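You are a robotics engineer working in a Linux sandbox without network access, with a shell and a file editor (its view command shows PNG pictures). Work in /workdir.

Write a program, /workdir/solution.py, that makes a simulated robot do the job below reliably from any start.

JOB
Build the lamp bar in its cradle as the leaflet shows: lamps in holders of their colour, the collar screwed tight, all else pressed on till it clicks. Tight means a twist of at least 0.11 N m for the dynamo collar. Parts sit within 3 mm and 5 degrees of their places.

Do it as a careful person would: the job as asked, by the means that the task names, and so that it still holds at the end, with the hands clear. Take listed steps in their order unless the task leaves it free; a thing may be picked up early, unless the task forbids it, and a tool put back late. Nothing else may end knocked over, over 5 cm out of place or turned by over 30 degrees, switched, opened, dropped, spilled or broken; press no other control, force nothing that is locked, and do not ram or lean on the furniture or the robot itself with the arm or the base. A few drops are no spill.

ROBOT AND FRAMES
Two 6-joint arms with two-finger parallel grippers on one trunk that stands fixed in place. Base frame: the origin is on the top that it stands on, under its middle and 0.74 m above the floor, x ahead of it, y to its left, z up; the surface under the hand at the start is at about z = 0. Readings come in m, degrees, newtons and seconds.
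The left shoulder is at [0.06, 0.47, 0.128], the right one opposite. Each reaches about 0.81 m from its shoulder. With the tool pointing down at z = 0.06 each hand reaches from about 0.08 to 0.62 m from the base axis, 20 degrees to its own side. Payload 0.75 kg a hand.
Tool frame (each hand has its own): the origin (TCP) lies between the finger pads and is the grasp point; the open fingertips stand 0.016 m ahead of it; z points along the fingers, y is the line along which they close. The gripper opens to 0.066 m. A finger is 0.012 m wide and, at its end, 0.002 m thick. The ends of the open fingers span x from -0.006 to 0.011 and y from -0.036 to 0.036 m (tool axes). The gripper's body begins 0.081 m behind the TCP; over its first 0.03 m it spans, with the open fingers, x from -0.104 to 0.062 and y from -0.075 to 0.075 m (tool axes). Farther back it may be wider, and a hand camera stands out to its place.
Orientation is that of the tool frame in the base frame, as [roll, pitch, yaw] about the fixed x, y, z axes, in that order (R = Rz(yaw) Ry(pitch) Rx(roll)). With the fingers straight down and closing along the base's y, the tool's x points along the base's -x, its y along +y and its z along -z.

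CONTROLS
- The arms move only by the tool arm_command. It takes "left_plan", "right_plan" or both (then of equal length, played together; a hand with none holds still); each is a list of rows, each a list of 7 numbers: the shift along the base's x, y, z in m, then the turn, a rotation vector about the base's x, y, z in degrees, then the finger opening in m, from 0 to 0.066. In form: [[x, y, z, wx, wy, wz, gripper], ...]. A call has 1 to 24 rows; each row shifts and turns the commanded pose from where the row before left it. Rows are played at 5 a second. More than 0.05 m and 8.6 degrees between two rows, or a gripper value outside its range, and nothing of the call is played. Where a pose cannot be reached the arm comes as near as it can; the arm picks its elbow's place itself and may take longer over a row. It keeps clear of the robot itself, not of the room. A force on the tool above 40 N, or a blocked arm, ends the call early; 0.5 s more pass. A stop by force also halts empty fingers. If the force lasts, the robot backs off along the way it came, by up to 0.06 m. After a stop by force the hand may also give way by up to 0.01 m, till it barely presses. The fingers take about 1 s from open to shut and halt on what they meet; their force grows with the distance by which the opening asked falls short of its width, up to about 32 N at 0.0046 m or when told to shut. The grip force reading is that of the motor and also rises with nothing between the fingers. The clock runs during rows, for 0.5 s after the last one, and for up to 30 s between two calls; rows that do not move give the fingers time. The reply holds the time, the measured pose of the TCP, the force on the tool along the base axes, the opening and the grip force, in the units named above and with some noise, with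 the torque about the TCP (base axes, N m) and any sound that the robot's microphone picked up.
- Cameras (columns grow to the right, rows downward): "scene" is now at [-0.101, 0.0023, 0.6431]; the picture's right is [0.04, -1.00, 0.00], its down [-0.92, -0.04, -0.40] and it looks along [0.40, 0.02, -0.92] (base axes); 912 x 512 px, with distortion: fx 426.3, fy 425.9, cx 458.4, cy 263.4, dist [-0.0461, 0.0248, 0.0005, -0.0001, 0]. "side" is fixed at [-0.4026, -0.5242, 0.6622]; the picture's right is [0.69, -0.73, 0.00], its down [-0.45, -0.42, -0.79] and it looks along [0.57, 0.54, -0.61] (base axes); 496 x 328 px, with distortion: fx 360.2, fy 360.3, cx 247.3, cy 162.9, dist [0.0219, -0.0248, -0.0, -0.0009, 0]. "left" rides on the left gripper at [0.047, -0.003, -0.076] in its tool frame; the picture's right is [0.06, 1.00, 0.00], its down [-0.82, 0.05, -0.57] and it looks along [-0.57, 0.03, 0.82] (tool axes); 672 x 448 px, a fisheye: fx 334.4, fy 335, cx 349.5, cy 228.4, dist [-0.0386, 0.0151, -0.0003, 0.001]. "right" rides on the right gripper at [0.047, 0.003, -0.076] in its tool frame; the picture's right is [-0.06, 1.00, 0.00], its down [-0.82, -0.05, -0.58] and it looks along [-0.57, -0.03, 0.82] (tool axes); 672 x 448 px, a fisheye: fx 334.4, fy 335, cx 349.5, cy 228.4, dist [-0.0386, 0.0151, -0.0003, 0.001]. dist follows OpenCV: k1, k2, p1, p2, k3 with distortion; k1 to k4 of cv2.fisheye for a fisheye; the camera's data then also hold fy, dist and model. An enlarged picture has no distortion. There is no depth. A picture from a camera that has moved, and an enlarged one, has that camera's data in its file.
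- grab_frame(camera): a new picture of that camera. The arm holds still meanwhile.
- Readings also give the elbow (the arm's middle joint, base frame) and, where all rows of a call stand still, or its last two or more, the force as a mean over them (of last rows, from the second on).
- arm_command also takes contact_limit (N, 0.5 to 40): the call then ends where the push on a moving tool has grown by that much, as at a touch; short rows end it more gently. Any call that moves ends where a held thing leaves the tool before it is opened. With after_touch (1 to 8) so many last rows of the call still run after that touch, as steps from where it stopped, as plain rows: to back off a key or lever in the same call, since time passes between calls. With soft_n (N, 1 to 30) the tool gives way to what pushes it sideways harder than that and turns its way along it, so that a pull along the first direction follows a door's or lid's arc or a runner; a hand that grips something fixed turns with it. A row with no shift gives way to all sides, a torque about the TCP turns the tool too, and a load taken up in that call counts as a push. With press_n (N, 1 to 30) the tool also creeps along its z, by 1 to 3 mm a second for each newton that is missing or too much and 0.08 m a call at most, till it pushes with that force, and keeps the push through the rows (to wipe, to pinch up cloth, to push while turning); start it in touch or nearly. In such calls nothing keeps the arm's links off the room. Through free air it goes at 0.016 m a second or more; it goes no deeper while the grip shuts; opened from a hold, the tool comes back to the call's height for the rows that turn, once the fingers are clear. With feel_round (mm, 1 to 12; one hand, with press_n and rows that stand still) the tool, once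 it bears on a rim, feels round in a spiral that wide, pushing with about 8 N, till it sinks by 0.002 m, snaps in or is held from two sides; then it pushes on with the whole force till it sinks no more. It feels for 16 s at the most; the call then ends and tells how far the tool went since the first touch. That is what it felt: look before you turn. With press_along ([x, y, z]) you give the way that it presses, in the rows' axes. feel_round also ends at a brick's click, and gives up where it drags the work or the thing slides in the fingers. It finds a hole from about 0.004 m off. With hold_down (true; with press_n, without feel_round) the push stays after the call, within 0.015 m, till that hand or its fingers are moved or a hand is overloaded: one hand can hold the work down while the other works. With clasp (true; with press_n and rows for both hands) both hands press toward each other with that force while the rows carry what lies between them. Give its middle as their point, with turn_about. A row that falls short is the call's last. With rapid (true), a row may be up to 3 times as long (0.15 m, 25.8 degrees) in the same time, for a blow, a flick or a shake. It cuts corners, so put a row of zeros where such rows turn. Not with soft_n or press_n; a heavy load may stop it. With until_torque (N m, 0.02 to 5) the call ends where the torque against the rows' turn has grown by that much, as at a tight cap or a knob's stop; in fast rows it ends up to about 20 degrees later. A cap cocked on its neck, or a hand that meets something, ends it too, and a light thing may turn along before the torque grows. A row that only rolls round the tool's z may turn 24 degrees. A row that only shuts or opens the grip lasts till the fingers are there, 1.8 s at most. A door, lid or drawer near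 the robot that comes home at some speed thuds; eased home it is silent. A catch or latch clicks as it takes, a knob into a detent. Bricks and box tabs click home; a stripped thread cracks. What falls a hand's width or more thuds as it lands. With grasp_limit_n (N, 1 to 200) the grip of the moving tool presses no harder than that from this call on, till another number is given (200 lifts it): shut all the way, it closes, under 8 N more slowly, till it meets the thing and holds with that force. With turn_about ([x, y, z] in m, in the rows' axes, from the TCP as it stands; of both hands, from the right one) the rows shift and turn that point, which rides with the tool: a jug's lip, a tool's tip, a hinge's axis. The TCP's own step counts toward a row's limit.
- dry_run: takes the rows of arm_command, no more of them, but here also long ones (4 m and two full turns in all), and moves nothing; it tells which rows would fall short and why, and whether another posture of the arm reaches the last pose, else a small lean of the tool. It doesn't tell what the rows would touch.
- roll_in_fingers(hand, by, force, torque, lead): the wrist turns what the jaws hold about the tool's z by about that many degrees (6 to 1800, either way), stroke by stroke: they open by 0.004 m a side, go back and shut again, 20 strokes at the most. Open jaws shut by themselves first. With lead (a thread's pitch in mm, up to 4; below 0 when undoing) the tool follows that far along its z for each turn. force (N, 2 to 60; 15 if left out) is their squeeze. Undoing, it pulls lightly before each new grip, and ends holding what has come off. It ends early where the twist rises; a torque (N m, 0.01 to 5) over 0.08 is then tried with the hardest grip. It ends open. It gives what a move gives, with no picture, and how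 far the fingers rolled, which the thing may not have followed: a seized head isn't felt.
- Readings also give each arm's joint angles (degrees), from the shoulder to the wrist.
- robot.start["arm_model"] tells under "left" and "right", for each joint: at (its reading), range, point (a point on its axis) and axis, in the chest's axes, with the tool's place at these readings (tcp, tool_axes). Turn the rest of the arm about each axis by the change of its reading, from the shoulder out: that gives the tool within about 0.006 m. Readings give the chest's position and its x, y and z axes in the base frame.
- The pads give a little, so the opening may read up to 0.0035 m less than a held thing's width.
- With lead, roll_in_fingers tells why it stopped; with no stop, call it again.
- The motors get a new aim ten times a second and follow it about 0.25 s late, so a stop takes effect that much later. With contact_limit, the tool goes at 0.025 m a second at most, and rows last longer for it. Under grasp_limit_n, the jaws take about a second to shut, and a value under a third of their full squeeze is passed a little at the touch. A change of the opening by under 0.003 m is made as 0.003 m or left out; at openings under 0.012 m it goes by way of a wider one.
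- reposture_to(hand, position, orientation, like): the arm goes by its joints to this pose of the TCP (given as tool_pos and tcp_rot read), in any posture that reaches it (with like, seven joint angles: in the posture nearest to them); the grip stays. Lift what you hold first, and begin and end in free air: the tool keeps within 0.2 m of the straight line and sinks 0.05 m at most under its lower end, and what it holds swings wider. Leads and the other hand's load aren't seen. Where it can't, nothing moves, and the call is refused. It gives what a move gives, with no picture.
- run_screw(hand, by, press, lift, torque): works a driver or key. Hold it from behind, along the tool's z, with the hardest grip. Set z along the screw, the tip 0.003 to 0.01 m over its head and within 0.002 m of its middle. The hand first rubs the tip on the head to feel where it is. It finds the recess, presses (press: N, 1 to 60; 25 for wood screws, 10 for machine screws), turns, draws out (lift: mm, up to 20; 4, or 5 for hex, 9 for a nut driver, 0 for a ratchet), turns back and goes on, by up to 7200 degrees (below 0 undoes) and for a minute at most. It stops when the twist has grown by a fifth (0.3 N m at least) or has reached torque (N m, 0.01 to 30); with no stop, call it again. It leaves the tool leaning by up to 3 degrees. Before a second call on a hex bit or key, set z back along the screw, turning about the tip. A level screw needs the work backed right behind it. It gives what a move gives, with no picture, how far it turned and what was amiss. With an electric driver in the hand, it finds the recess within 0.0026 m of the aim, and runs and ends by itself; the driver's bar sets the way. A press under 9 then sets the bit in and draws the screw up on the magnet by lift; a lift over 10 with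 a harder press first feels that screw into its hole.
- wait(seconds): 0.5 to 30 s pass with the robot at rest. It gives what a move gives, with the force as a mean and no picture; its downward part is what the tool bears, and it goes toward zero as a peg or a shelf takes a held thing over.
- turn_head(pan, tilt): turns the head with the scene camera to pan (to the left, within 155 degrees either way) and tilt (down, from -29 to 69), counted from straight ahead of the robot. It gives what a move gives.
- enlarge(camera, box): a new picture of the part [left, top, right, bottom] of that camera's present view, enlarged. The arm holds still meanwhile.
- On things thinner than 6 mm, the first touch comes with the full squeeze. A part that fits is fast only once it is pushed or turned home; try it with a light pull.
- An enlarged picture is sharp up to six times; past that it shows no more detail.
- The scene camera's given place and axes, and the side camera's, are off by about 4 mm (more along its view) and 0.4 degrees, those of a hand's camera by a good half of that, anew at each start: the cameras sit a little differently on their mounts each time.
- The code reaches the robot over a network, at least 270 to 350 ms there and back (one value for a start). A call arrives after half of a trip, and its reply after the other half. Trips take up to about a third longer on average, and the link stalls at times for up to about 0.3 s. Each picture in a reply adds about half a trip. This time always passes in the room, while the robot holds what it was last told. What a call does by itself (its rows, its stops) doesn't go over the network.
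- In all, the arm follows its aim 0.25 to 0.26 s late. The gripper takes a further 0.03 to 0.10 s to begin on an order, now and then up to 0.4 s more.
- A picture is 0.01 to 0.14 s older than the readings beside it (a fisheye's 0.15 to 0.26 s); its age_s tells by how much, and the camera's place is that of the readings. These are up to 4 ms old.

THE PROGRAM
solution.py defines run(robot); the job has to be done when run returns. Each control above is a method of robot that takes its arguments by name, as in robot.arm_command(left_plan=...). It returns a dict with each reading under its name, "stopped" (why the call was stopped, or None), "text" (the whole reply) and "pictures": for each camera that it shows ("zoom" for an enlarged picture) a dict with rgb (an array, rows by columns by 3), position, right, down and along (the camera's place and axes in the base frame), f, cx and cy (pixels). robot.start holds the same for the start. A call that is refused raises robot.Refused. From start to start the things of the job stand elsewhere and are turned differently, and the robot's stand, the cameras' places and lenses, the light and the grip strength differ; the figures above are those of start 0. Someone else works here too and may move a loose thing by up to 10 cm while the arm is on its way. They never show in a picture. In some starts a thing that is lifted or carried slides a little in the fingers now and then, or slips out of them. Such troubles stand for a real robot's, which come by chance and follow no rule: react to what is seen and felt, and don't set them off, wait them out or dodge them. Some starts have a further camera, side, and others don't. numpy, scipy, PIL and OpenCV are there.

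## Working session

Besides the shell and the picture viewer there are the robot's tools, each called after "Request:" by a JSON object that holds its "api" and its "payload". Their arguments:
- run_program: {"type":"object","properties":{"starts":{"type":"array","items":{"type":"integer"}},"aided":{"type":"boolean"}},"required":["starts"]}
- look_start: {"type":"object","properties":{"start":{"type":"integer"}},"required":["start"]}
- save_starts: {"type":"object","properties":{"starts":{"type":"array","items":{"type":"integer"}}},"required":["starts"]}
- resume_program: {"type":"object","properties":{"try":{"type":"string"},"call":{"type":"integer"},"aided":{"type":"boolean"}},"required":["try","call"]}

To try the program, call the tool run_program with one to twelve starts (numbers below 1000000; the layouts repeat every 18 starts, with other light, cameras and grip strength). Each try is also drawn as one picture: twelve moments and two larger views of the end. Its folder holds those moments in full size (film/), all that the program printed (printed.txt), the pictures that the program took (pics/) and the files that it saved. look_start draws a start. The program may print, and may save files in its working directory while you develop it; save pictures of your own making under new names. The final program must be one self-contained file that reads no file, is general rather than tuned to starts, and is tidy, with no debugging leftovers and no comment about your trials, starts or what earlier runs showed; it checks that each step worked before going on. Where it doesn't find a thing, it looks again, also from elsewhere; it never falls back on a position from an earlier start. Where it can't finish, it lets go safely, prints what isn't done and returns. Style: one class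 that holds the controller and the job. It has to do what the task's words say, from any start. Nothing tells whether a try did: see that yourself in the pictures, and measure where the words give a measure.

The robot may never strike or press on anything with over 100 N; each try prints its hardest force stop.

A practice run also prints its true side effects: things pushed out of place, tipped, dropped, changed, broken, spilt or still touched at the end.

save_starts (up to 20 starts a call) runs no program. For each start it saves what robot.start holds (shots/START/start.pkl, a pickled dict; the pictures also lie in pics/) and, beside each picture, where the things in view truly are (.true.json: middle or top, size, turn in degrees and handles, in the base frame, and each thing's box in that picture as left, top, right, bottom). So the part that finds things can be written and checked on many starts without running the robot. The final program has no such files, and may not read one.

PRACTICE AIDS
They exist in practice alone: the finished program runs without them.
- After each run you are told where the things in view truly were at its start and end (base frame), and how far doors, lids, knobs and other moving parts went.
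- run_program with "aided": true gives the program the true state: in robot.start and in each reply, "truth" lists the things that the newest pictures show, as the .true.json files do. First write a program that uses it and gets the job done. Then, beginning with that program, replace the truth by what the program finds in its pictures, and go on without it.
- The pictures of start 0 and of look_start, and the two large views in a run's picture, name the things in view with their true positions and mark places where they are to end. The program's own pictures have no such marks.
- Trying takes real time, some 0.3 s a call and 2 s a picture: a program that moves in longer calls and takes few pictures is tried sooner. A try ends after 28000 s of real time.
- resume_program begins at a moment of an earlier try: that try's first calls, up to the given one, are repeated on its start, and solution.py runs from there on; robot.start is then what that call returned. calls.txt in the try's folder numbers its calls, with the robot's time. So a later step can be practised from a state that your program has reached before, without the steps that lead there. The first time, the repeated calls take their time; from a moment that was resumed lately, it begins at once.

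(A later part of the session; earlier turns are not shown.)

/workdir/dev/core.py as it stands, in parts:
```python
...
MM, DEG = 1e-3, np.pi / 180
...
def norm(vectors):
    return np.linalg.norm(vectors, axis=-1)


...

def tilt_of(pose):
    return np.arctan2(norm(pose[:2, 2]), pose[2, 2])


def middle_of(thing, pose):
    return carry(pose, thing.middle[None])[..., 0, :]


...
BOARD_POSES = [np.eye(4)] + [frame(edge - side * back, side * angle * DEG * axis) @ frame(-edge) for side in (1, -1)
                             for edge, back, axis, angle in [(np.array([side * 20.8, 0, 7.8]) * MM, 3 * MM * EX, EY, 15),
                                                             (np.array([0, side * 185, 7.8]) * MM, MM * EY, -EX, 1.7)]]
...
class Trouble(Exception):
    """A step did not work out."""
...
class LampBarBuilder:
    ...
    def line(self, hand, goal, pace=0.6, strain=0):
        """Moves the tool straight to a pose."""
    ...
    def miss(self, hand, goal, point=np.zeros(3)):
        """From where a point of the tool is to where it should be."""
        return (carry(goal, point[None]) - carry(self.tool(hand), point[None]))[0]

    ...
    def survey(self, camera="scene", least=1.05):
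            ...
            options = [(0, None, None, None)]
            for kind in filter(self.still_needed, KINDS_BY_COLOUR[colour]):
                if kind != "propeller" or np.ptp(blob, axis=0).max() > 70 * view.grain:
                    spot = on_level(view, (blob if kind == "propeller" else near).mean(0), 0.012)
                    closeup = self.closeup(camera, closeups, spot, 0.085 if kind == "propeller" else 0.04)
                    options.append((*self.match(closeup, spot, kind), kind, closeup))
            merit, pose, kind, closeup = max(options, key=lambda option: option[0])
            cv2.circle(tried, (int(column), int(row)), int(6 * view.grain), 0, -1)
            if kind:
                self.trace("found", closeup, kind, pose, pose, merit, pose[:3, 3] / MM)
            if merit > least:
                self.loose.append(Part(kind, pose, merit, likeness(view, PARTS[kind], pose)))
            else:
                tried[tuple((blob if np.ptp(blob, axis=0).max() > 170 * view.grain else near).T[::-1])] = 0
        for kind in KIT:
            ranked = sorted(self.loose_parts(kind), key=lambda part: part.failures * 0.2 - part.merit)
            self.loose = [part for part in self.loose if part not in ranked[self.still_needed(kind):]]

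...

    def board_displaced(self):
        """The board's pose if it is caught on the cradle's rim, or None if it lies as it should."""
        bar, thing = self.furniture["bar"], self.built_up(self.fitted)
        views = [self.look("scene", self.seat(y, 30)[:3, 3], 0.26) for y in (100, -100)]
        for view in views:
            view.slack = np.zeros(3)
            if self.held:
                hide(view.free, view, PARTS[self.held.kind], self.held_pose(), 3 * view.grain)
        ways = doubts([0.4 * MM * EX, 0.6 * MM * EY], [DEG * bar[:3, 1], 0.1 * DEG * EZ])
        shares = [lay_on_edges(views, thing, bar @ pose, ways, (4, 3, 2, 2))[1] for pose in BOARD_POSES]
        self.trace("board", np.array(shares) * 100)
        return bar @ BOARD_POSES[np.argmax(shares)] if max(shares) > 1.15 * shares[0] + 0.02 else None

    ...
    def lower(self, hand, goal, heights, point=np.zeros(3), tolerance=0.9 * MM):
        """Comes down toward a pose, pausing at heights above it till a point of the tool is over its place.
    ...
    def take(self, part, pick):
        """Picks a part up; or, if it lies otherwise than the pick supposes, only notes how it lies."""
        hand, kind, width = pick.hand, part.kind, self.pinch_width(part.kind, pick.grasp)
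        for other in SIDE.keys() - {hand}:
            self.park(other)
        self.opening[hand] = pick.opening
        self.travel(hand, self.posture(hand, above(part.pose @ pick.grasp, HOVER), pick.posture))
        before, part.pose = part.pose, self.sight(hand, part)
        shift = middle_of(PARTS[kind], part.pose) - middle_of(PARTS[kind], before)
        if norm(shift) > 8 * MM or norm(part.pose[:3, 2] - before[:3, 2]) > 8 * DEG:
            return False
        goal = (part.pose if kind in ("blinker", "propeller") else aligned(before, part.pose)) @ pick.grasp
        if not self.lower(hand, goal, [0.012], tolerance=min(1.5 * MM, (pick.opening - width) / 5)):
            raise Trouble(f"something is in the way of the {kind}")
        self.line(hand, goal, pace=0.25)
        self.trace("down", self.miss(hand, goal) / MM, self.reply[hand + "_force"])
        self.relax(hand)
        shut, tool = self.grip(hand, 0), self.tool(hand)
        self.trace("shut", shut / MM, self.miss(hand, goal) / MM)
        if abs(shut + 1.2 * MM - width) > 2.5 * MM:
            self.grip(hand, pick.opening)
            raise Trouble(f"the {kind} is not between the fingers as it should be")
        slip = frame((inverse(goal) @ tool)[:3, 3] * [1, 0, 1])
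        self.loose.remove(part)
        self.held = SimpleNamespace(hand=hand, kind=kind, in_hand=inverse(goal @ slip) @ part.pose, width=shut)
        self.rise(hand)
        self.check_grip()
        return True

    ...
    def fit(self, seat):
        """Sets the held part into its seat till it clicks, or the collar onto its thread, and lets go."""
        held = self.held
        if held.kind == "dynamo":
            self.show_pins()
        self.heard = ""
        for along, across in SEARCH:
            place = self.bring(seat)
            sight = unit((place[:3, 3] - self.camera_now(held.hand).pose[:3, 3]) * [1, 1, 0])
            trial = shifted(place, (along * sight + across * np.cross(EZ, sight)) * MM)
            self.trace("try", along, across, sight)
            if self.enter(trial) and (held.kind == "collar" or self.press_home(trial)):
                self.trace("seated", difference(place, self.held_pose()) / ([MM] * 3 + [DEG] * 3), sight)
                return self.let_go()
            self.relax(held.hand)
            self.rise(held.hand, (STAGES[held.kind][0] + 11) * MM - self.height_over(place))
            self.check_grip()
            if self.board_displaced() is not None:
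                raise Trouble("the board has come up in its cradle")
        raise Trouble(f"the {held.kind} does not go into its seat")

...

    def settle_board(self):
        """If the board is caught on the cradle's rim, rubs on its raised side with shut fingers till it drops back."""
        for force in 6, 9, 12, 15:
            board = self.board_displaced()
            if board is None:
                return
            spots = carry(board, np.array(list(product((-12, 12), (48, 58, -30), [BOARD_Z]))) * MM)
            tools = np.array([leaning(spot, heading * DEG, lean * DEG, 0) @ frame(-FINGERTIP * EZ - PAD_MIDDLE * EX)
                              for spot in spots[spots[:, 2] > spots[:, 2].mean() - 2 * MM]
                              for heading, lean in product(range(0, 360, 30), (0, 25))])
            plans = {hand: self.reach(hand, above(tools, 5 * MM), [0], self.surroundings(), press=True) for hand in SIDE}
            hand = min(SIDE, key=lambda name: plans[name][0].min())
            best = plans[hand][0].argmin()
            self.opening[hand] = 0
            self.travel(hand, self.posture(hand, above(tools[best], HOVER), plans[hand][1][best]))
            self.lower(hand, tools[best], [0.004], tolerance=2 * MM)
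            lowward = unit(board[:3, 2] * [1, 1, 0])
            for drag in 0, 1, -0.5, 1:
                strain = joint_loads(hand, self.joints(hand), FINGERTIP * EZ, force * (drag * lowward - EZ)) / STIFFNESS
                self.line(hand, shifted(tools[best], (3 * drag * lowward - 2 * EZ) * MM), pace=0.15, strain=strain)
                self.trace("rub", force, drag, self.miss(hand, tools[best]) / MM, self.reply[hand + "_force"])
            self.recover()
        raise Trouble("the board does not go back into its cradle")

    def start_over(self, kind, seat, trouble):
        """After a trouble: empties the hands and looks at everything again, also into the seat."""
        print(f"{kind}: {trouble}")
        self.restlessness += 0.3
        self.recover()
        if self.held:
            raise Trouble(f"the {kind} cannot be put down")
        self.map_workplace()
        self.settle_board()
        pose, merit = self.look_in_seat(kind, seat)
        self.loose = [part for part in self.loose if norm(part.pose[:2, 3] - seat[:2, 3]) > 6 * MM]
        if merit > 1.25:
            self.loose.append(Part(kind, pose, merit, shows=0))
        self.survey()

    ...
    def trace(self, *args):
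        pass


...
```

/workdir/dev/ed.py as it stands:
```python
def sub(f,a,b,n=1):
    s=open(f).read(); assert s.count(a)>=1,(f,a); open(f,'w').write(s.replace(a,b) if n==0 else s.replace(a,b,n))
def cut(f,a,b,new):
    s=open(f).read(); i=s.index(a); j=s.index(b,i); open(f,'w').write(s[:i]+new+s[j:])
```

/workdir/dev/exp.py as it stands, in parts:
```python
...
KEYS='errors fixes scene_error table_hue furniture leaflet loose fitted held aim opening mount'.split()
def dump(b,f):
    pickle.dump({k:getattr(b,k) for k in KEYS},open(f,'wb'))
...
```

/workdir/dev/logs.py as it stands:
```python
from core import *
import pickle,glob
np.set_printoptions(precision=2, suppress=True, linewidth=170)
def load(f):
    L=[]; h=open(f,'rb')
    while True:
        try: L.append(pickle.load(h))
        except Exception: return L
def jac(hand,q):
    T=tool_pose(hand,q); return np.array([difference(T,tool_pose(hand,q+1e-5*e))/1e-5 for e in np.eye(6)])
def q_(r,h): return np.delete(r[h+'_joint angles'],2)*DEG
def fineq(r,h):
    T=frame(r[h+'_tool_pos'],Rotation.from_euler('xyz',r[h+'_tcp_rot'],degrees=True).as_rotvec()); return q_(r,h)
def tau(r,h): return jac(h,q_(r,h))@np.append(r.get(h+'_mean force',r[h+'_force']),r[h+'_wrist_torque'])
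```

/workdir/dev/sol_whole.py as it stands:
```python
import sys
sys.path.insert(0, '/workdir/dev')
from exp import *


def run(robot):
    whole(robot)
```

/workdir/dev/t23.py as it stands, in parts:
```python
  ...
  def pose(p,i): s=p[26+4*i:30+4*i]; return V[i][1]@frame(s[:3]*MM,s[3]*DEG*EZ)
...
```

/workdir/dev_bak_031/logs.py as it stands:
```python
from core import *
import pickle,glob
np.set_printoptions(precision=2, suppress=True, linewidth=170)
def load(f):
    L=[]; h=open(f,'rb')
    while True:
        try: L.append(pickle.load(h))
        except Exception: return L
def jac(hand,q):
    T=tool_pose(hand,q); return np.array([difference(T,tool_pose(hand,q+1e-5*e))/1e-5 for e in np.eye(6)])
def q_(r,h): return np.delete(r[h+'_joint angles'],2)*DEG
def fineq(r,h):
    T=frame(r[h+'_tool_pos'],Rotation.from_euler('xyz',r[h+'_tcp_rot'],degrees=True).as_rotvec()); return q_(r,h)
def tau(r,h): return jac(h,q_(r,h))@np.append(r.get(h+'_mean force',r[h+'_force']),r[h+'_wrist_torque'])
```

Request:
{"api": "resume_program", "payload": {"try": "032_start0", "call": 650, "aided": true}}

```text
start 0: the program ran to its end; ended at 2283 s after 296 calls; force stops 4, the hardest at 50 N; side effects: nl bar tipped; picture: runs/034_start0/film.png
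truly, at the start (base frame, m): dynamo middle [0.286, -0.333, 0.012], turned -116.0 degrees; dynamo collar middle [0.322, -0.232, 0.021], turned 105.0 degrees; blinker block middle [0.218, -0.125, 0.012], turned 50.0 degrees; red lamp middle [0.377, -0.019, 0.007], turned -158.0 degrees; green lamp middle [0.383, 0.028, 0.007], turned -51.0 degrees; yellow lamp middle [0.305, 0.321, 0.013], turned 18.0 degrees; yellow lamp middle [0.379, 0.221, 0.007], turned 155.0 degrees; green lamp middle [0.319, 0.383, 0.007], turned -101.0 degrees; red lamp middle [0.239, 0.114, 0.007], turned -145.0 degrees; lamp lens middle [0.378, 0.094, 0.012], turned -107.0 degrees; lamp lens middle [0.144, 0.267, 0.012], turned 90.0 degrees; lamp lens middle [0.239, 0.441, 0.012], turned -38.0 degrees; lamp lens middle [0.256, 0.374, 0.012], turned -89.0 degrees; lamp lens middle [0.368, 0.437, 0.012], turned -124.0 degrees; lamp lens middle [0.23, 0.203, 0.012], turned 125.0 degrees; propeller middle [0.047, -0.3, 0.008], turned -71.0 degrees
truly, at the end (base frame, m): dynamo middle [0.239, -0.091, 0.019], turned 127.0 degrees; dynamo collar middle [0.25, -0.084, 0.026], turned -74.0 degrees; blinker block middle [0.23, -0.036, 0.034], turned 127.0 degrees; red lamp middle [0.357, -0.209, 0.021], turned 91.0 degrees; green lamp middle [0.183, 0.022, 0.037], turned -32.0 degrees; yellow lamp middle [0.207, -0.01, 0.035], turned 140.0 degrees; yellow lamp middle [0.308, -0.146, 0.025], turned -53.0 degrees; green lamp middle [0.333, -0.177, 0.023], turned -58.0 degrees; red lamp middle [0.159, 0.054, 0.039], turned 121.0 degrees; lamp lens middle [0.182, -0.014, 0.029], turned 104.0 degrees; lamp lens middle [0.117, 0.062, 0.017], turned 57.0 degrees; lamp lens middle [0.329, -0.18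, 0.021], turned -59.0 degrees; lamp lens middle [0.305, -0.148, 0.023], turned 97.0 degrees; lamp lens middle [0.353, -0.212, 0.019], turned -47.0 degrees; lamp lens middle [0.179, 0.019, 0.035], turned -136.0 degrees; propeller middle [0.169, -0.023, 0.016], turned 167.0 degrees
```

```bash
cd /workdir/runs/034_start0; cat trace.txt | grep -v -E "found" | cut -c1-170 | head -90
```

```text
  1468 board [13.3 38.6 13.4 10.4 17.2]
[[ 0.97  0.    0.26  0.17]
 [-0.    1.   -0.    0.03]
 [-0.26  0.    0.97  0.01]
 [ 0.    0.    0.    1.  ]]
propeller: test
  1478 lower 6.0 [-0.5 -0.4 -0. ] [ 0.7 -0.6  2.5]
  1480 bear 1 2.294 [-0.2  0.9 -1.2  0.1  0.2  0.1] [0.2 0.6 4.7] 16.6 
  1481 bear 1 1.973 [-0.1  1.2  3.7  0.1  0.1  0.2] [-3.6 -2.4 17.1] 16.6 
  1487 board [13.2 37.6 13.2 10.4 16.5]
  1502 lower 4.0 [-1.8 -2.6 -0.7] [-0.6 -2.5  2.1]
  1503 lower 4.0 [-1.5 -1.4  0.6] [-1.5  6.2  0.5]
  1505 rub 6 0 [-2.1 -0.9  0.2] [ 1.5 -0.6 14.7]
  1506 rub 6 1 [-9.7  0.3  1.9] [-2.5  3.   4.7]
  1508 rub 6 -0.5 [-2.3 -0.2  1.2] [ 6.8 -5.4  4.7]
  1510 rub 6 1 [-14.5  -1.7   3.4] [-3.3  4.8  4.3]
  1516 board [16.1 38.6 16.1  9.1 17.1]
  1528 lower 4.0 [-0.6 -3.7  1.3] [ 1.1 -0.3  1.6]
  1529 lower 4.0 [ 1.2 -0.9  1.4] [-0.3  5.2  0.3]
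  1530 rub 9 0 [-0.3 -0.1 -0.2] [ 0.2  1.3 18.6]
  1532 rub 9 1 [-13.7  -1.3   3. ] [-3.5  1.7  9. ]
  1535 rub 9 -0.5 [-2.7 -3.4  2.3] [ 7.5 -0.3  4.7]
  1537 rub 9 1 [-17.8  -3.5   5.1] [-3.3  3.8  4.1]
  1543 board [16.6 11.9 15.5 14.6 17.2]
  #0 inseat scene propeller [ 0.3 -0.5 30.4  0.9 -0.6 -0. ] 0.35
CHECKPOINT s15 694
  cpu 26
  1543 == propeller [ 338.8 -259.3   -0. ] right 2.095 lean 45 cam side 16  False
  #2 sight right propeller [1.8 0.2 0.6 0.  0.  0.2] 1.68
  1563 lower 12.0 [-0.3  0.1 -0.1] [0.4 1.9 1.9]
  1565 down [-3.6  1.9 -0.2] [0.3 0.4 2. ]
  1567 shut 16.6 [-4.3  1.8 -0.8]
  1569 bring 1.222 [  62.6   49.1   49.2   43.4  100.6 -115.1]
  #3 seat [ 0.26 -0.46  1.61  0.01  0.13  0.39] 0.14
  #4 seat [-0.99  0.18  0.04  0.    0.    0.14] 0.21
  #5 hold right propeller [  1.4  -1.    0.4  -0.6   0.4 -12.2] [ 0.    1.54 -0.  ]
  1578 bring 2.195 [ 79.4  13.3 111.2 -26.5  11.5  34. ]
  #7 seat [ 0.22 -0.33 -1.07 -0.15  0.15  0.23] 0.11
  #8 seat [-1.25  0.94  0.06  0.01  0.   -0.36] 0.19
  #9 hold right propeller [ 0.2  0.6 -0.7 -0.  -0.3  0.3] [ 0.12 -0.04  0.  ]
  1588 try 0 0 [ 0.3  0.9 -0. ]
  1594 lower 29.0 [1.3 0.5 0.3] [0.  0.1 2.2]
  1595 lower 29.0 [-0.5  0.4  1.7] [-1.  -3.8  0.6]
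  1596 bear 1 92.28 [ 1.4 -0.   0.4 -0.2 -0.1 -0. ] [-1.3  1.6  1.3] 16.6 
  1597 bear 1 87.267 [ 1.4 -0.2 -1.  -0.4 -0.3  0.2] [1.1 0.9 2.2] 16.6 
  1598 bear 1 82.711 [ 1.7 -0.1 -0.6 -0.2 -0.3 -0.1] [0.2 0.2 3. ] 16.6 
  1600 bear 1 80.138 [ 1.3 -0.3  1.4 -0.1 -0.4  0.1] [-0.5  0.4  2. ] 16.6 
  1601 bear 1 76.881 [ 0.5 -0.3  0.7  0.  -0.4  0.1] [0.  0.4 1.2] 16.6 
  1602 bear 1 75.22 [-0.5 -0.8  2.3 -0.1  0.2 -0.1] [-1.6 -4.   5.5] 16.6 
  1603 bear 7 74.863 [ 0.3  1.4  3.6  0.4 -0.1  0. ] [-1.7 -3.3 11.3] 16.6 
  1605 bear 12 74.001 [ 0.6  1.9  3.1  0.6  0.2 -0.4] [-1.1  0.3 15.6] 17.0  pop
  1606 bear 17 73.55 [ 0.7  1.6  3.5  0.5  0.1 -0.3] [-0.7 -0.7 17.5] 17.0  pop
  1607 bear 23 73.118 [ 0.5  1.7  3.6  0.4  0.  -0. ] [-0.5  0.5 25.5] 17.0  pop
  1609 bear 29 72.781 [ 0.3  1.6  3.7  0.4 -0.1  0. ] [-1.1  5.1 30.4] 17.0  pop
  1612 bear 31 71.882 [ 0.   1.4  3.1  0.3  0.6 -0.5] [-1.5  4.8 33.7] 17.0  pop
  1616 bear 31 71.979 [ 0.9 -0.3  4.1 -0.  -0.6  0.2] [-0.3  2.9 29.1] 17.4  pop
  1620 bear 31 71.428 [ 0.9 -0.1  3.4  0.5  0.3 -0.5] [-2.3 -6.5 29.2] 17.4  pop
  1624 bear 31 71.282 [ 2.5  1.7  3.9  0.  -0.3 -0.7] [ 0.4 12.6 23.6] 17.4  pop
  1627 bear 31 71.354 [ 2.3  0.8  4.1  0.5  0.1 -0.1] [-0.1 -1.2 25.1] 17.4  pop
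  1631 bear 31 71.044 [ 4.1  1.6  3.7  0.2 -0.5  0.1] [-0.7  5.  32.5] 17.0  pop snap
  1631 seated [4.1 1.6 2.5 1.2 2.3 0.1] [ 0.3  0.9 -0. ]
CHECKPOINT s16 735
  cpu 35
  1635 == cap [241.9  -3.5   9.1] right 4.46 lean 90 cam top 16 endwise [  55.7 -172.5    9. ]
  #11 sight right cap [ -22.9    9.     1.8    3.4   -6.2 -116. ] 0.99
cap: the cap is not where it was
  1664 board [3.  2.7 2.8 2.  1.8]
  #12 inseat scene cap [-0.4  0.  -3.6 -0.2 -0.2  0. ] 0.38
  1695 == cap [218.5   6.1   9.6] left 5.213 lean 90 cam top 16 endwise [-18.  191.6   9. ]
cap: stopped in row 2 (left hand): the force on the tool passed its limit at 45 N (the readings are from after the stop); the commanded pose is now the measured one
  1719 board [2.7 3.1 1.  2.9 2.5]
  #14 inseat scene cap [ 0.5 -0.5  5.3 -2.  -3.8 -0. ] 0.65
  1741 == cap [221.3   1.6  15.7] right 3.919 lean 120 cam top 16  [ 348.6 -238.6    9. ]
  #16 sight right cap [ -2.8   7.    1.   -7.    0.1 -15.6] 1.54
  1771 == cap [220.5   9.   15.8] left 4.351 lean 120 cam side 16  [  80.6 -151.3    9. ]
cap: stopped in row 3 (left hand): the force on the tool passed its limit at 41 N (the readings are from after the stop); the commanded pose is now the measured one
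  1814 board [0.6 3.  1.9 2.5 2.2]
  1834 lower 4.0 [  1.9  12.3 -15.3] [-1.6 -2.3 15.2]
  1836 rub 6 0 [  2.8  13.7 -17.9] [-4.7 -1.6 38.3]
  1838 rub 6 1 [  4.6  14.5 -18.7] [0.6 1.2 0.7]
  1840 rub 6 -0.5 [  4.4  12.5 -15. ] [-0.4 -3.2 16.9]
  1842 rub 6 1 [  3.8  11.8 -14.8] [-9.5  0.1 20.8]
  1849 board [3.5 3.1 1.2 2.6 2.5]
  #17 inseat scene cap [-0.7  0.1 -8.6 -3.1 -3.4  0. ] 0.55
  1849 == cap [220.5   9.   15.8] left 4.676 lean 120 cam side 16  [  76.2 -152.2    9. ]
cap: stopped in row 2 (left hand): the force on the tool passed its limit at 50 N (the readings are from after the stop); the commanded pose is now the measured one
  1896 board [1.4 2.8 3.3 3.7 4.4]
  1916 lower 4.0 [-2.7  2.  -1.6] [ 0.7 -1.2  3.1]
  1917 lower 4.0 [-0.  -0.4  1.3] [ 3.2 -0.1  2.9]
  1918 rub 6 0 [ 1.3 -5.4  9.9] [ 0.1 -1.   2.5]
```

View /workdir/runs/034_start0/film.png

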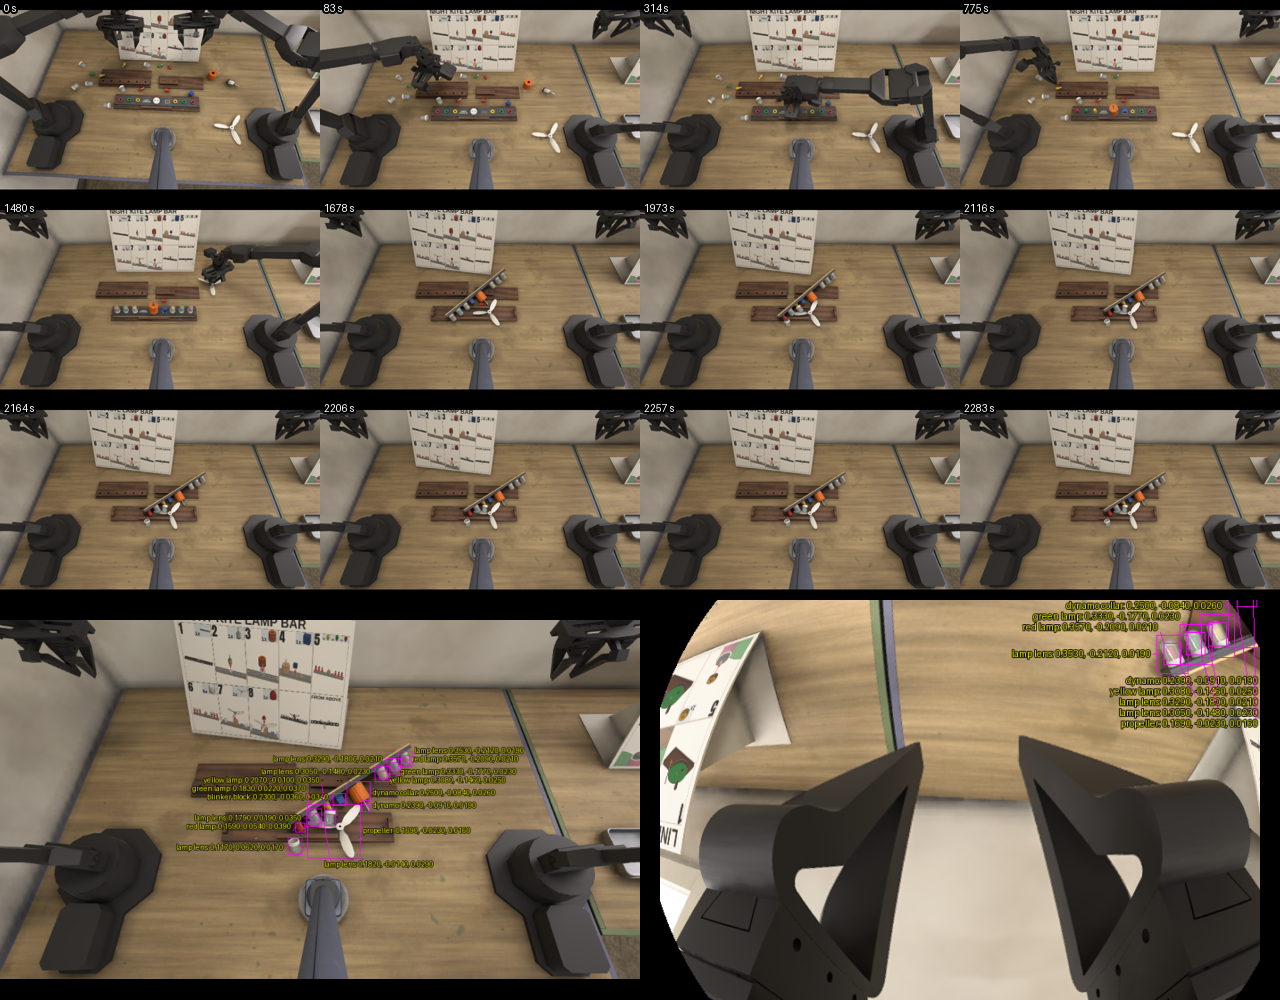

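```bash
cd /workdir/dev; OMP_NUM_THREADS=1 python - <<'EOF'
from an import *
L=load('/workdir/runs/034_start0/log.pkl')
last=None
for e in L:
    r=e[3]
    if r.get('clock',0)>1700: break
    T={t['name']:t for t in r.get('truth',[])}
    s=''
    for k in ('dynamo collar','propeller'):
        if k in T: s+=f" {k[-6:]} {np.round(np.array(T[k]['centre'])*1000,1)} t{T[k]['tilt']:.0f}"
    if s!=last: print(e[0],e[1],r.get('clock'),s, e[4][:60])
    last=s
EOF
```

```text
651 enlarge None  collar [178.  36.  50.] t15 peller [156.  37. 120.] t8 5.66 times; it has an f, cx and cy of its own
653 arm_command 1477.3  collar [178.  36.  50.] t15 peller [ 318. -256.   47.] t8 right joints allow a turn about the tool's z of: [160.0, -19
654 arm_command 1478.5  collar [178.  36.  50.] t15 peller [ 320. -254.   16.] t8 right joints allow a turn about the tool's z of: [160.0, -19
655 arm_command 1479.6  collar [178.  36.  50.] t15 peller [ 319. -253.   12.] t9 right joints allow a turn about the tool's z of: [160.0, -19
656 arm_command 1480.7  collar [178.  36.  50.] t15 peller [ 319. -253.   11.] t8 right joints allow a turn about the tool's z of: [160.0, -19
657 arm_command 1481.7  collar [178.  36.  50.] t15 peller [ 320. -253.   11.] t8 right joints allow a turn about the tool's z of: [160.0, -19
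658 arm_command 1483.0  collar [178.  36.  50.] t15 peller [ 321. -253.   13.] t11 right joints allow a turn about the tool's z of: [160.0, -19
659 arm_command 1484.5  collar [178.  36.  50.] t15 peller [ 318. -253.    8.] t0 right joints allow a turn about the tool's z of: [160.0, -19
673 arm_command 1508.2  collar [171.  36.  50.] t22 peller [ 318. -253.    8.] t0 left joints allow a turn about the tool's z of: [160.0, -190
674 arm_command 1510.1  collar [177.  37.  50.] t16 peller [ 318. -253.    8.] t0 left joints allow a turn about the tool's z of: [160.0, -190
675 arm_command 1511.3  collar [177.  36.  50.] t16 peller [ 318. -253.    8.] t0 left joints allow a turn about the tool's z of: [160.0, -190
683 arm_command 1530.5  collar [178.  36.  50.] t16 peller [ 318. -253.    8.] t0 left joints allow a turn about the tool's z of: [160.0, -190
684 arm_command 1532.4  collar [178.  36.  50.] t15 peller [ 318. -253.    8.] t0 left joints allow a turn about the tool's z of: [160.0, -190
685 arm_command 1534.8  collar [169.  37.  51.] t28 peller [ 318. -253.    8.] t0 left joints allow a turn about the tool's z of: [160.0, -190
686 arm_command 1537.0  collar [175.  37.  50.] t22 peller [ 318. -253.    8.] t0 left joints allow a turn about the tool's z of: [160.0, -190
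687 arm_command 1538.1  collar [173.  37.  50.] t19 peller [ 318. -253.    8.] t0 left joints allow a turn about the tool's z of: [160.0, -190
700 arm_command 1564.7  collar [173.  37.  50.] t19 peller [ 320. -253.   11.] t8 right joints allow a turn about the tool's z of: [130.0, -21
701 arm_command 1565.8  collar [173.  37.  50.] t19 peller [ 319. -253.   10.] t6 right joints allow a turn about the tool's z of: [130.0, -21
702 arm_command 1567.2  collar [173.  37.  50.] t19 peller [ 323. -252.    9.] t1 right joints allow a turn about the tool's z of: [130.0, -21
703 arm_command 1569.2  collar [173.  37.  50.] t19 peller [ 323. -250.   44.] t1 right joints allow a turn about the tool's z of: [110.0, -24
704 arm_command 1571.2  collar [173.  37.  50.] t19 peller [ 405. -239.  120.] t20 right joints allow a turn about the tool's z of: [130.0, -22
705 reposture_to 1572.5  collar [173.  37.  50.] t19 peller [ 454. -226.  208.] t35 
706 arm_command 1578.2  collar [173.  37.  50.] t19 peller [172.  22. 117.] t0 right joints allow a turn about the tool's z of: [280.0, -60
710 arm_command 1588.1  collar [173.  37.  50.] t19 peller [154.  36. 116.] t1 right joints allow a turn about the tool's z of: [150.0, -20
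711 enlarge None  collar [173.  37.  50.] t19 peller [154.  36. 116.] t0 1.14 times; it has an f, cx and cy of its own
714 arm_command 1594.0  collar [173.  37.  50.] t19 peller [154.  37. 108.] t0 right joints allow a turn about the tool's z of: [150.0, -20
715 arm_command 1595.0  collar [173.  37.  50.] t19 peller [155.  37. 105.] t1 right joints allow a turn about the tool's z of: [150.0, -20
716 arm_command 1596.3  collar [173.  37.  50.] t19 peller [156.  38. 101.] t0 right joints allow a turn about the tool's z of: [150.0, -20
717 arm_command 1597.3  collar [173.  37.  50.] t19 peller [156.  38.  96.] t0 right joints allow a turn about the tool's z of: [150.0, -20
718 arm_command 1598.5  collar [173.  37.  50.] t19 peller [157.  38.  92.] t0 right joints allow a turn about the tool's z of: [150.0, -20
719 arm_command 1599.5  collar [173.  37.  50.] t19 peller [156.  38.  89.] t0 right joints allow a turn about the tool's z of: [140.0, -21
720 arm_command 1600.6  collar [173.  37.  50.] t19 peller [155.  37.  86.] t0 right joints allow a turn about the tool's z of: [140.0, -21
721 arm_command 1601.7  collar [173.  37.  50.] t19 peller [155.  37.  84.] t0 right joints allow a turn about the tool's z of: [140.0, -21
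722 arm_command 1603.3  collar [173.  37.  50.] t19 peller [155.  39.  84.] t3 right joints allow a turn about the tool's z of: [140.0, -21
723 arm_command 1604.7  collar [173.  37.  50.] t18 peller [155.  39.  84.] t6 right joints allow a turn about the tool's z of: [140.0, -21
724 arm_command 1606.0  collar [173.  36.  50.] t18 peller [155.  39.  84.] t6 right joints allow a turn about the tool's z of: [140.0, -21
725 arm_command 1607.2  collar [174.  36.  50.] t18 peller [155.  39.  84.] t6 right joints allow a turn about the tool's z of: [140.0, -21
726 arm_command 1608.6  collar [174.  36.  50.] t18 peller [155.  39.  85.] t7 right joints allow a turn about the tool's z of: [140.0, -21
727 arm_command 1611.5  collar [174.  36.  50.] t18 peller [155.  38.  85.] t7 right joints allow a turn about the tool's z of: [160.0, -19
728 arm_command 1615.9  collar [175.  36.  50.] t17 peller [155.  37.  84.] t5 right joints allow a turn about the tool's z of: [130.0, -22
729 arm_command 1619.5  collar [175.  36.  50.] t17 peller [156.  37.  84.] t8 right joints allow a turn about the tool's z of: [150.0, -20
730 arm_command 1624.2  collar [176.  36.  50.] t16 peller [157.  37.  84.] t7 right joints allow a turn about the tool's z of: [120.0, -23
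731 arm_command 1626.6  collar [176.  36.  50.] t16 peller [156.  37.  84.] t5 right joints allow a turn about the tool's z of: [130.0, -22
732 arm_command 1630.8  collar [178.  36.  50.] t18 peller [159.  37.  85.] t10 right joints allow a turn about the tool's z of: [150.0, -20
733 arm_command 1632.7  collar [178.  36.  50.] t18 peller [160.  37.  85.] t9 right joints allow a turn about the tool's z of: [150.0, -20
734 arm_command 1634.0  collar [180.  35.  51.] t21 peller [162.  35.  88.] t13 right joints allow a turn about the tool's z of: [150.0, -20
735 arm_command 1635.4  collar [182.  36.  82.] t26 peller [166.  32. 121.] t19 right joints allow a turn about the tool's z of: [160.0, -19
736 arm_command 1654.2  collar [ 330. -115.  100.] t34 peller [ 338. -102.  140.] t32 right joints allow a turn about the tool's z of: [120.0, -22
737 arm_command 1656.2  collar [246.   3.  30.] t109 peller [191.  -9.  27.] t15 right joints allow a turn about the tool's z of: [110.0, -24
738 enlarge None  collar [246.   3.  30.] t109 peller [174. -19.  17.] t6 5.11 times; it has an f, cx and cy of its own
739 arm_command 1658.6  collar [246.   3.  30.] t109 peller [173. -19.  16.] t0 right joints allow a turn about the tool's z of: [110.0, -24
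```

View /workdir/runs/034_start0/t0.png

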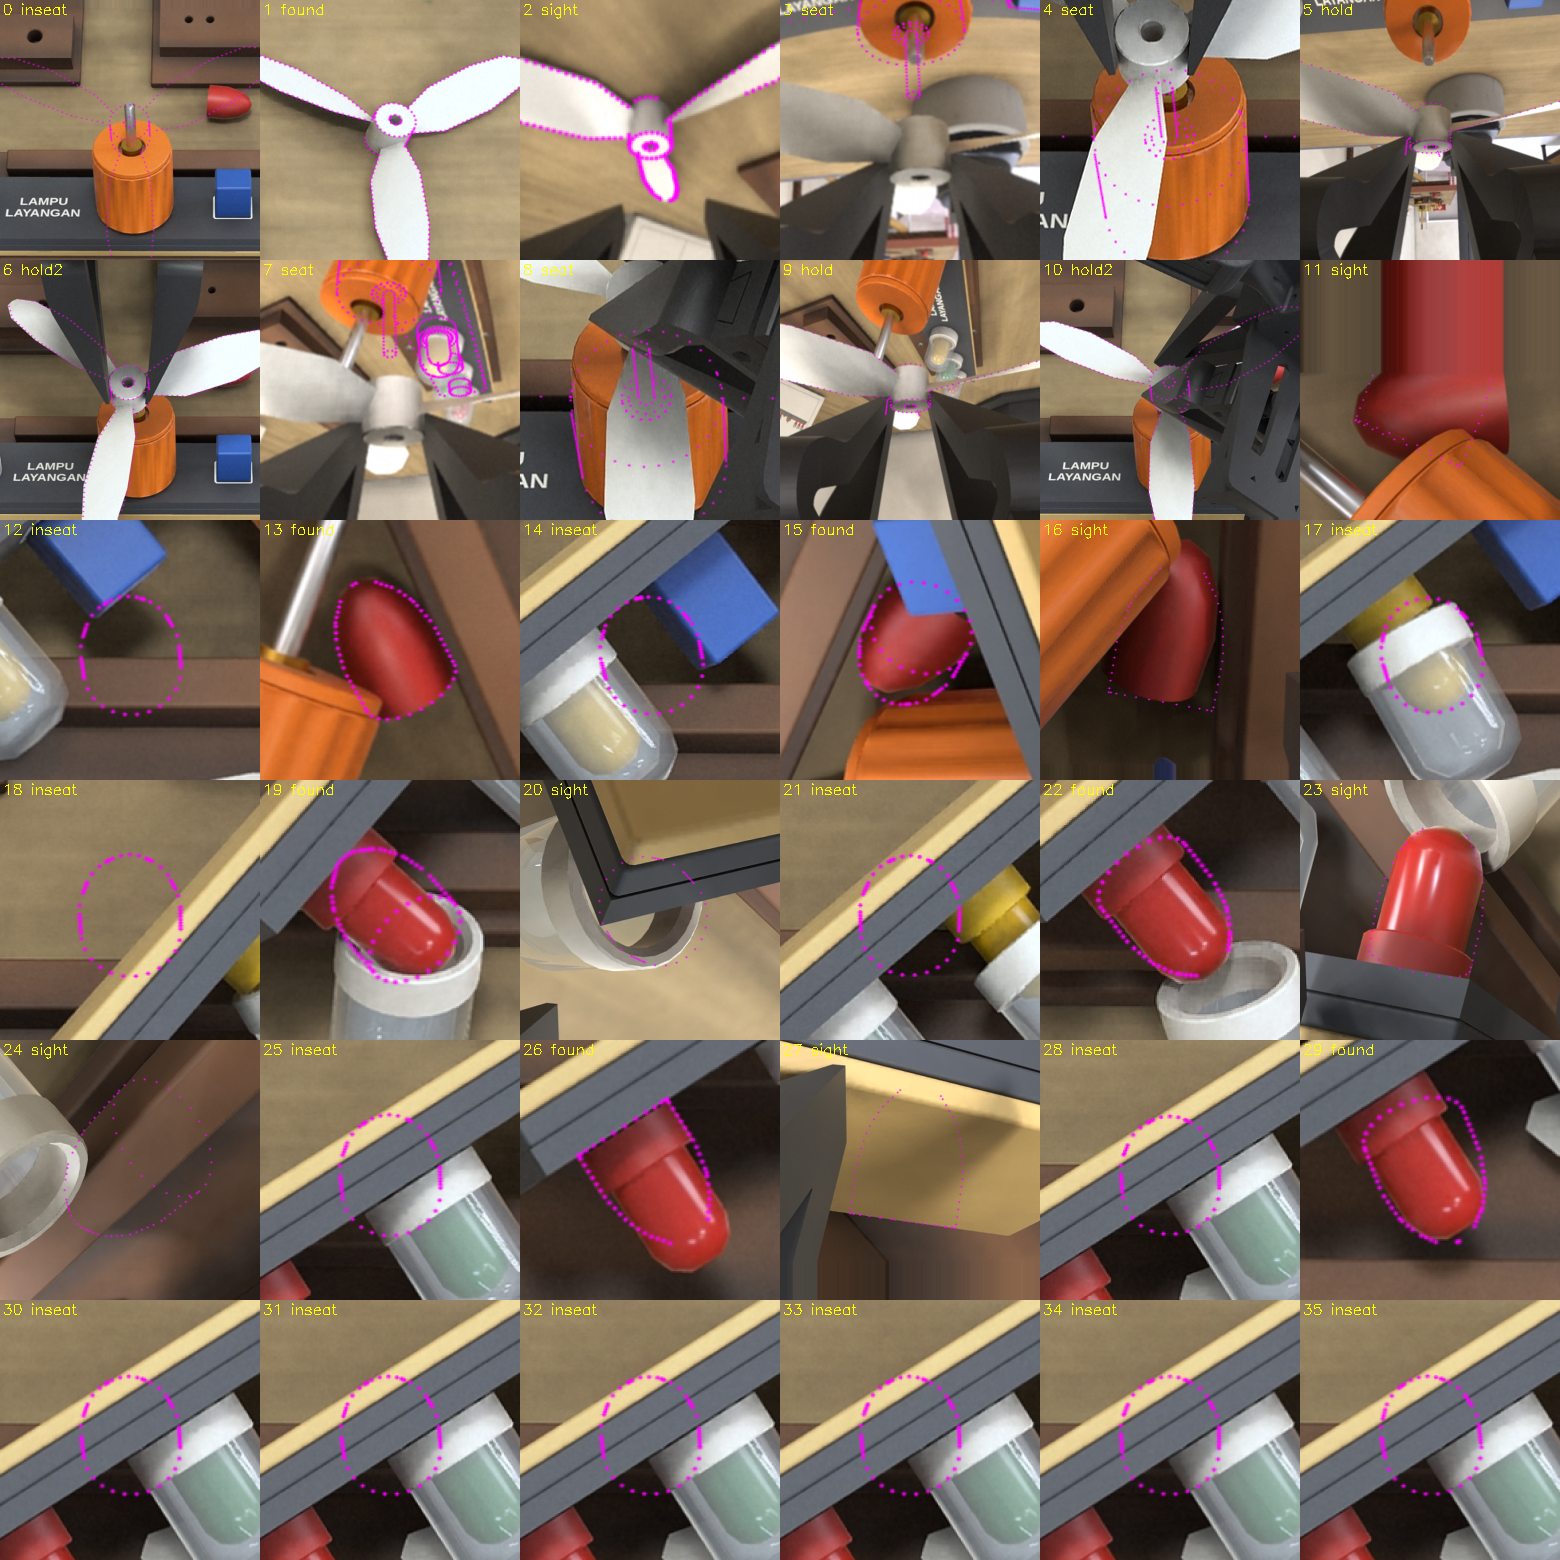

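```bash
cd /workdir/runs; for d in 032_start*; do echo $d; grep -E " (==|down|shut) " $d/trace.txt | awk '/==/{k=$3" "$4} /down/{sub(/^ +[0-9]+ down/,""); sub(/\].*/,"]"); printf "%s %s; ", substr(k,1,6), $0}'; echo; grep -c " try " $d/trace.txt; done
```

```text
032_start0
dynamo  [-1.  -0.2  0.8]; collar  [ 0.3 -1.3  0.5]; blinke  [-2.5 -0.8 -5.9]; blinke  [ 0.4 -0.3 -0. ]; yellow  [ 0.   0.6 -1.2]; yellow  [ 0.3  3.5 -1.1]; green   [ 1.1  0.4 -0. ]; red la  [0.8 0.2 1. ]; yellow  [-0.4  1.   0.3]; yellow  [ 0.3  0.7 -0.1]; green   [-2.5 -1.3 -1.9]; red la  [ 0.1 -0.5  0.3]; red la  [ 0.4  0.5 -2.1]; lens [  [-1.4  0.3 -1.3]; lens [  [ 1.  -1.2 -1.8]; lens [  [-1.8 -1.   0.9]; lens [  [-0.5  0.1  0.5]; lens [  [ 0.7 -0.1 -1.2]; lens [  [ 0.4 -0.   0.5]; lens [  [0.5 0.3 0.5]; lens [  [-1.2  0.5  0.1]; lens [  [ 0.6 -0.3  0.1]; propel  [-0.4 -0.  -0.9]; 
20
032_start3
dynamo  [-0.3 -0.6  0.2]; collar  [ 0.2  1.3 -1. ]; blinke  [0.5 1.1 0.5]; yellow  [-0.5  0.6 -1.5]; green   [-0.5  0.6 -0.4]; red la  [0.1 0.3 0.4]; yellow  [ 0.5 -0.3 -0.3]; green   [-0.2 -1.1 -0.2]; green   [0.8 1.4 0. ]; red la  [-0.3  0.3 -0.1]; lens [  [-0.5 -0.1  0. ]; lens [  [ 0.   0.5 -0.2]; lens [  [0.2 1.2 0.9]; lens [  [0.3 0.6 0.1]; lens [  [-1.2  0.9  0.7]; lens [  [ 0.3 -0.6  1.4]; lens [  [ 0.1  0.8 -0.1]; lens [  [-1.  -0.8  0.5]; lens [  [-0.9  0.8  0.2]; propel  [-0.9 -0.2 -0.4]; cap [  [ 1.  -0.4 -0.7]; 
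19
032_start4
dynamo  [ 0.7 -0.2  1. ]; dynamo  [0.6 0.4 0.1]; collar  [-0.4  0.4  0.2]; blinke  [-0.7  0.1 -0.9]; yellow  [-1.7 -0.6  0.1]; yellow  [ 1.8  0.4 -0.1]; green   [ 0.5 -0.3  0.1]; red la  [ 0.4 -0.9  1.7]; red la  [-0.1  1.6  0.3]; yellow  [-0.5 -0.6  0.6]; yellow  [-0.1  0.1 -0.5]; green   [-0.4  0.4  0.6]; red la  [-1.4  0.5  0.6]; red la  [ 0.6  0.6 -0.3]; lens [  [-1.2  0.4 -0. ]; lens [  [-1.7 -0.3 -0.2]; lens [  [-0.4 -0.2  1.2]; lens [  [-1.1 -1.1  0. ]; lens [  [-0.4  0.6 -1.2]; lens [  [-1.3  1.5 -1.3]; lens [  [-1.2  0.7  0.1]; lens [  [0.5 0.2 0.6]; propel  [ 0.3  0.3 -1.2]; cap [3  [-0.4  0.8  1.3]; 
19
032_start5
dynamo  [-1.  -0.2 -0.3]; dynamo  [-0.4  0.4  0.2]; collar  [-1.3  0.6 -0.6]; blinke  [-0.5  0.8 -0.3]; yellow  [-0.4 -0.3  0.4]; green   [0.4 0.7 0.4]; green   [ 0.  -0.3 -0.1]; red la  [-0.1 -0.6  0.4]; yellow  [ 0.5 -0.3  1.4]; green   [-0.2 -0.  -0.2]; green   [-0.7  0.8  1. ]; red la  [-0.5 -0.  -0.2]; red la  [-0.4  0.8 -0.2]; lens [  [-1.  -1.2 -0.1]; lens [  [-0.7 -0.6  0.1]; lens [  [-0.1  0.7 -0.9]; lens [  [0.4 0.5 1.6]; lens [  [-0.7  0.1  1.1]; lens [  [-0.3 -1.1 -0.4]; lens [  [0.1 0.9 0.2]; lens [  [-0.4  0.   0.3]; propel  [-0.  -0.7 -0.2]; cap [4  [-0.7  1.2  0.7]; 
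19
```

```bash
cd /workdir/dev; OMP_NUM_THREADS=1 python - <<'EOF'
from an import *
L=load('/workdir/runs/034_start0/log.pkl')
for e in L:
    if 695<=e[0]<=703:
        r=e[3]; print(e[0],e[1],r.get('clock'),r.get('right_joint angles'),r.get('right_tool_pos'),(e[5][0]['right']/DEG).round(1), len(e[2].get('right_plan',[])))
EOF
```

```text
695 arm_command 1557.1 [20.7, -9.0, 0.0, 133.7, -58.5, 8.3, 44.4] [0.4542, -0.347, 0.1379] [ 25.5  -7.8 148.8 -81.7 -22.1  62.4] 11
696 reposture_to 1558.4 [22.8, -8.5, 0.0, 142.2, -68.4, -7.6, 51.4] [0.4021, -0.2996, 0.0968] [ 25.5  -7.8 148.8 -81.7 -22.1  62.4] 0
697 arm_command 1560.2 [25.4, -7.8, 0.0, 148.9, -82.3, -22.0, 62.9] [0.327, -0.2609, 0.0624] [ 25.5  -7.8 148.8 -81.7 -22.1  62.4] 5
698 enlarge None None None [ 25.6  -7.9 148.9 -82.4 -22.1  63.1] 0
699 arm_command 1563.0 [25.1, -2.5, 0.0, 149.5, -66.7, -23.4, 46.0] [0.3332, -0.2618, 0.042] [ 24.7  -2.6 149.5 -67.1 -23.7  46.2] 5
700 arm_command 1564.7 [24.4, 1.0, 0.0, 149.7, -59.6, -25.1, 37.8] [0.3375, -0.2641, 0.029] [ 24.8   0.5 150.  -59.  -25.1  37.4] 4
701 arm_command 1565.8 [24.3, 1.0, 0.0, 149.7, -59.9, -25.3, 37.7] [0.3374, -0.264, 0.029] [ 24.4   0.4 149.2 -59.6 -25.1  37.8] 1
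702 arm_command 1567.2 [24.3, 1.0, 0.0, 149.7, -59.3, -25.3, 37.4] [0.3382, -0.2641, 0.0296] [ 24.4   0.4 149.2 -59.6 -25.1  37.8] 1
703 arm_command 1569.2 [24.8, -6.9, 0.0, 147.5, -83.0, -21.9, 62.9] [0.3356, -0.2607, 0.0641] [ 24.5  -7.9 146.9 -82.5 -22.4  62.4] 6
```

```bash
cd /workdir/dev
python - <<'EOF'
from ed import *
cut('p7_job.py','    def settle_board(self):','    def start_over(','')
sub('p7_job.py','''        self.settle_board()
''','''        if not self.board_is_level():
            raise Trouble("the board has come out of its place in the cradle")
''')
sub('p7_job.py','''            if self.board_displaced() is not None:
                raise''','''            if not self.board_is_level():
                raise''')
sub('p5_seeing.py','''    def board_displaced(self):
        """The board's pose if it is caught on the cradle's rim, or None if it lies as it should."""''','''    def board_is_level(self):
        """Whether the board lies in its cradle as it should, rather than caught on the rim or elsewhere."""''')
sub('p5_seeing.py','''        return bar @ BOARD_POSES[np.argmax(shares)] if max(shares) > 1.15 * shares[0] + 0.02 else None''','''        return shares[0] > 0.22 and max(shares) < 1.15 * shares[0] + 0.02''')
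sub('p7_job.py','''        if not self.lower(hand, goal, [0.012], tolerance=min(1.5 * MM, (pick.opening - width) / 5)):
            raise Trouble(f"something is in the way of the {kind}")
        self.line(hand, goal, pace=0.25)
''','''        heights = [0.012, 0.005] if kind == "propeller" else [0.012]
        if not self.lower(hand, goal, heights, tolerance=min(1.5 * MM, (pick.opening - width) / 5)):
            raise Trouble(f"something is in the way of the {kind}")
        self.line(hand, goal, pace=0.25)
        if norm(self.miss(hand, goal)[:2]) > 2.2 * MM > abs(self.miss(hand, goal)[2]):
            self.line(hand, goal, pace=0.25)
''')
sub('p5_seeing.py','''            if kind:
                self.trace("found", closeup, kind, pose, pose, merit, pose[:3, 3] / MM)
''','''            kind and self.trace("found", closeup, kind, pose, pose, merit, pose[:3, 3] / MM)
''')
cut('p1_geo.py','def tilt_of(','def middle_of(','')
sub('exp.py','def dump(b,f):','def tilt_of(pose): return np.arctan2(norm(pose[:2, 2]), pose[2, 2])\ndef dump(b,f):')
EOF
cat > final.py <<'EOF'
"""Writes the self-contained program: core.py without its trace calls."""
import ast,sys
src=open('/workdir/dev/core.py').read(); L=src.split('\n'); drop=set()
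for n in ast.walk(ast.parse(src)):
    if isinstance(n,ast.Expr) and 'self.trace(' in ast.unparse(n): drop|=set(range(n.lineno-1,n.end_lineno))
    if isinstance(n,ast.FunctionDef) and n.name=='trace': drop|=set(range(n.lineno-2,n.end_lineno))
out='\n'.join(l for i,l in enumerate(L) if i not in drop); compile(out,'s','exec')
assert 'trace' not in out
open(sys.argv[1],'w').write(out)
for i,l in enumerate(out.split('\n')):
    if len(l)>120: print('long',i+1,len(l),l.strip()[:70])
EOF
sh build.sh; python final.py /tmp/final.py; wc -l /tmp/final.py; cp sol_whole.py ../solution.py
```

```text
long 373 121 for edge, back, axis, angle in [(np.array([side * 20.8, 0, 7.8]) * MM,
long 1228 124 cover(open_, view, carry(self.furniture["bar"], np.linspace(TABLE, np.
long 1232 121 known = [(SOCKETS, self.furniture["bar"])] + [(PARTS[part.kind], part.
long 1322 122 for (x, y), hand in product([(0.2, 0.1), (0.3, 0.33), (0.08, 0.2), (0.
1936 /tmp/final.py
```

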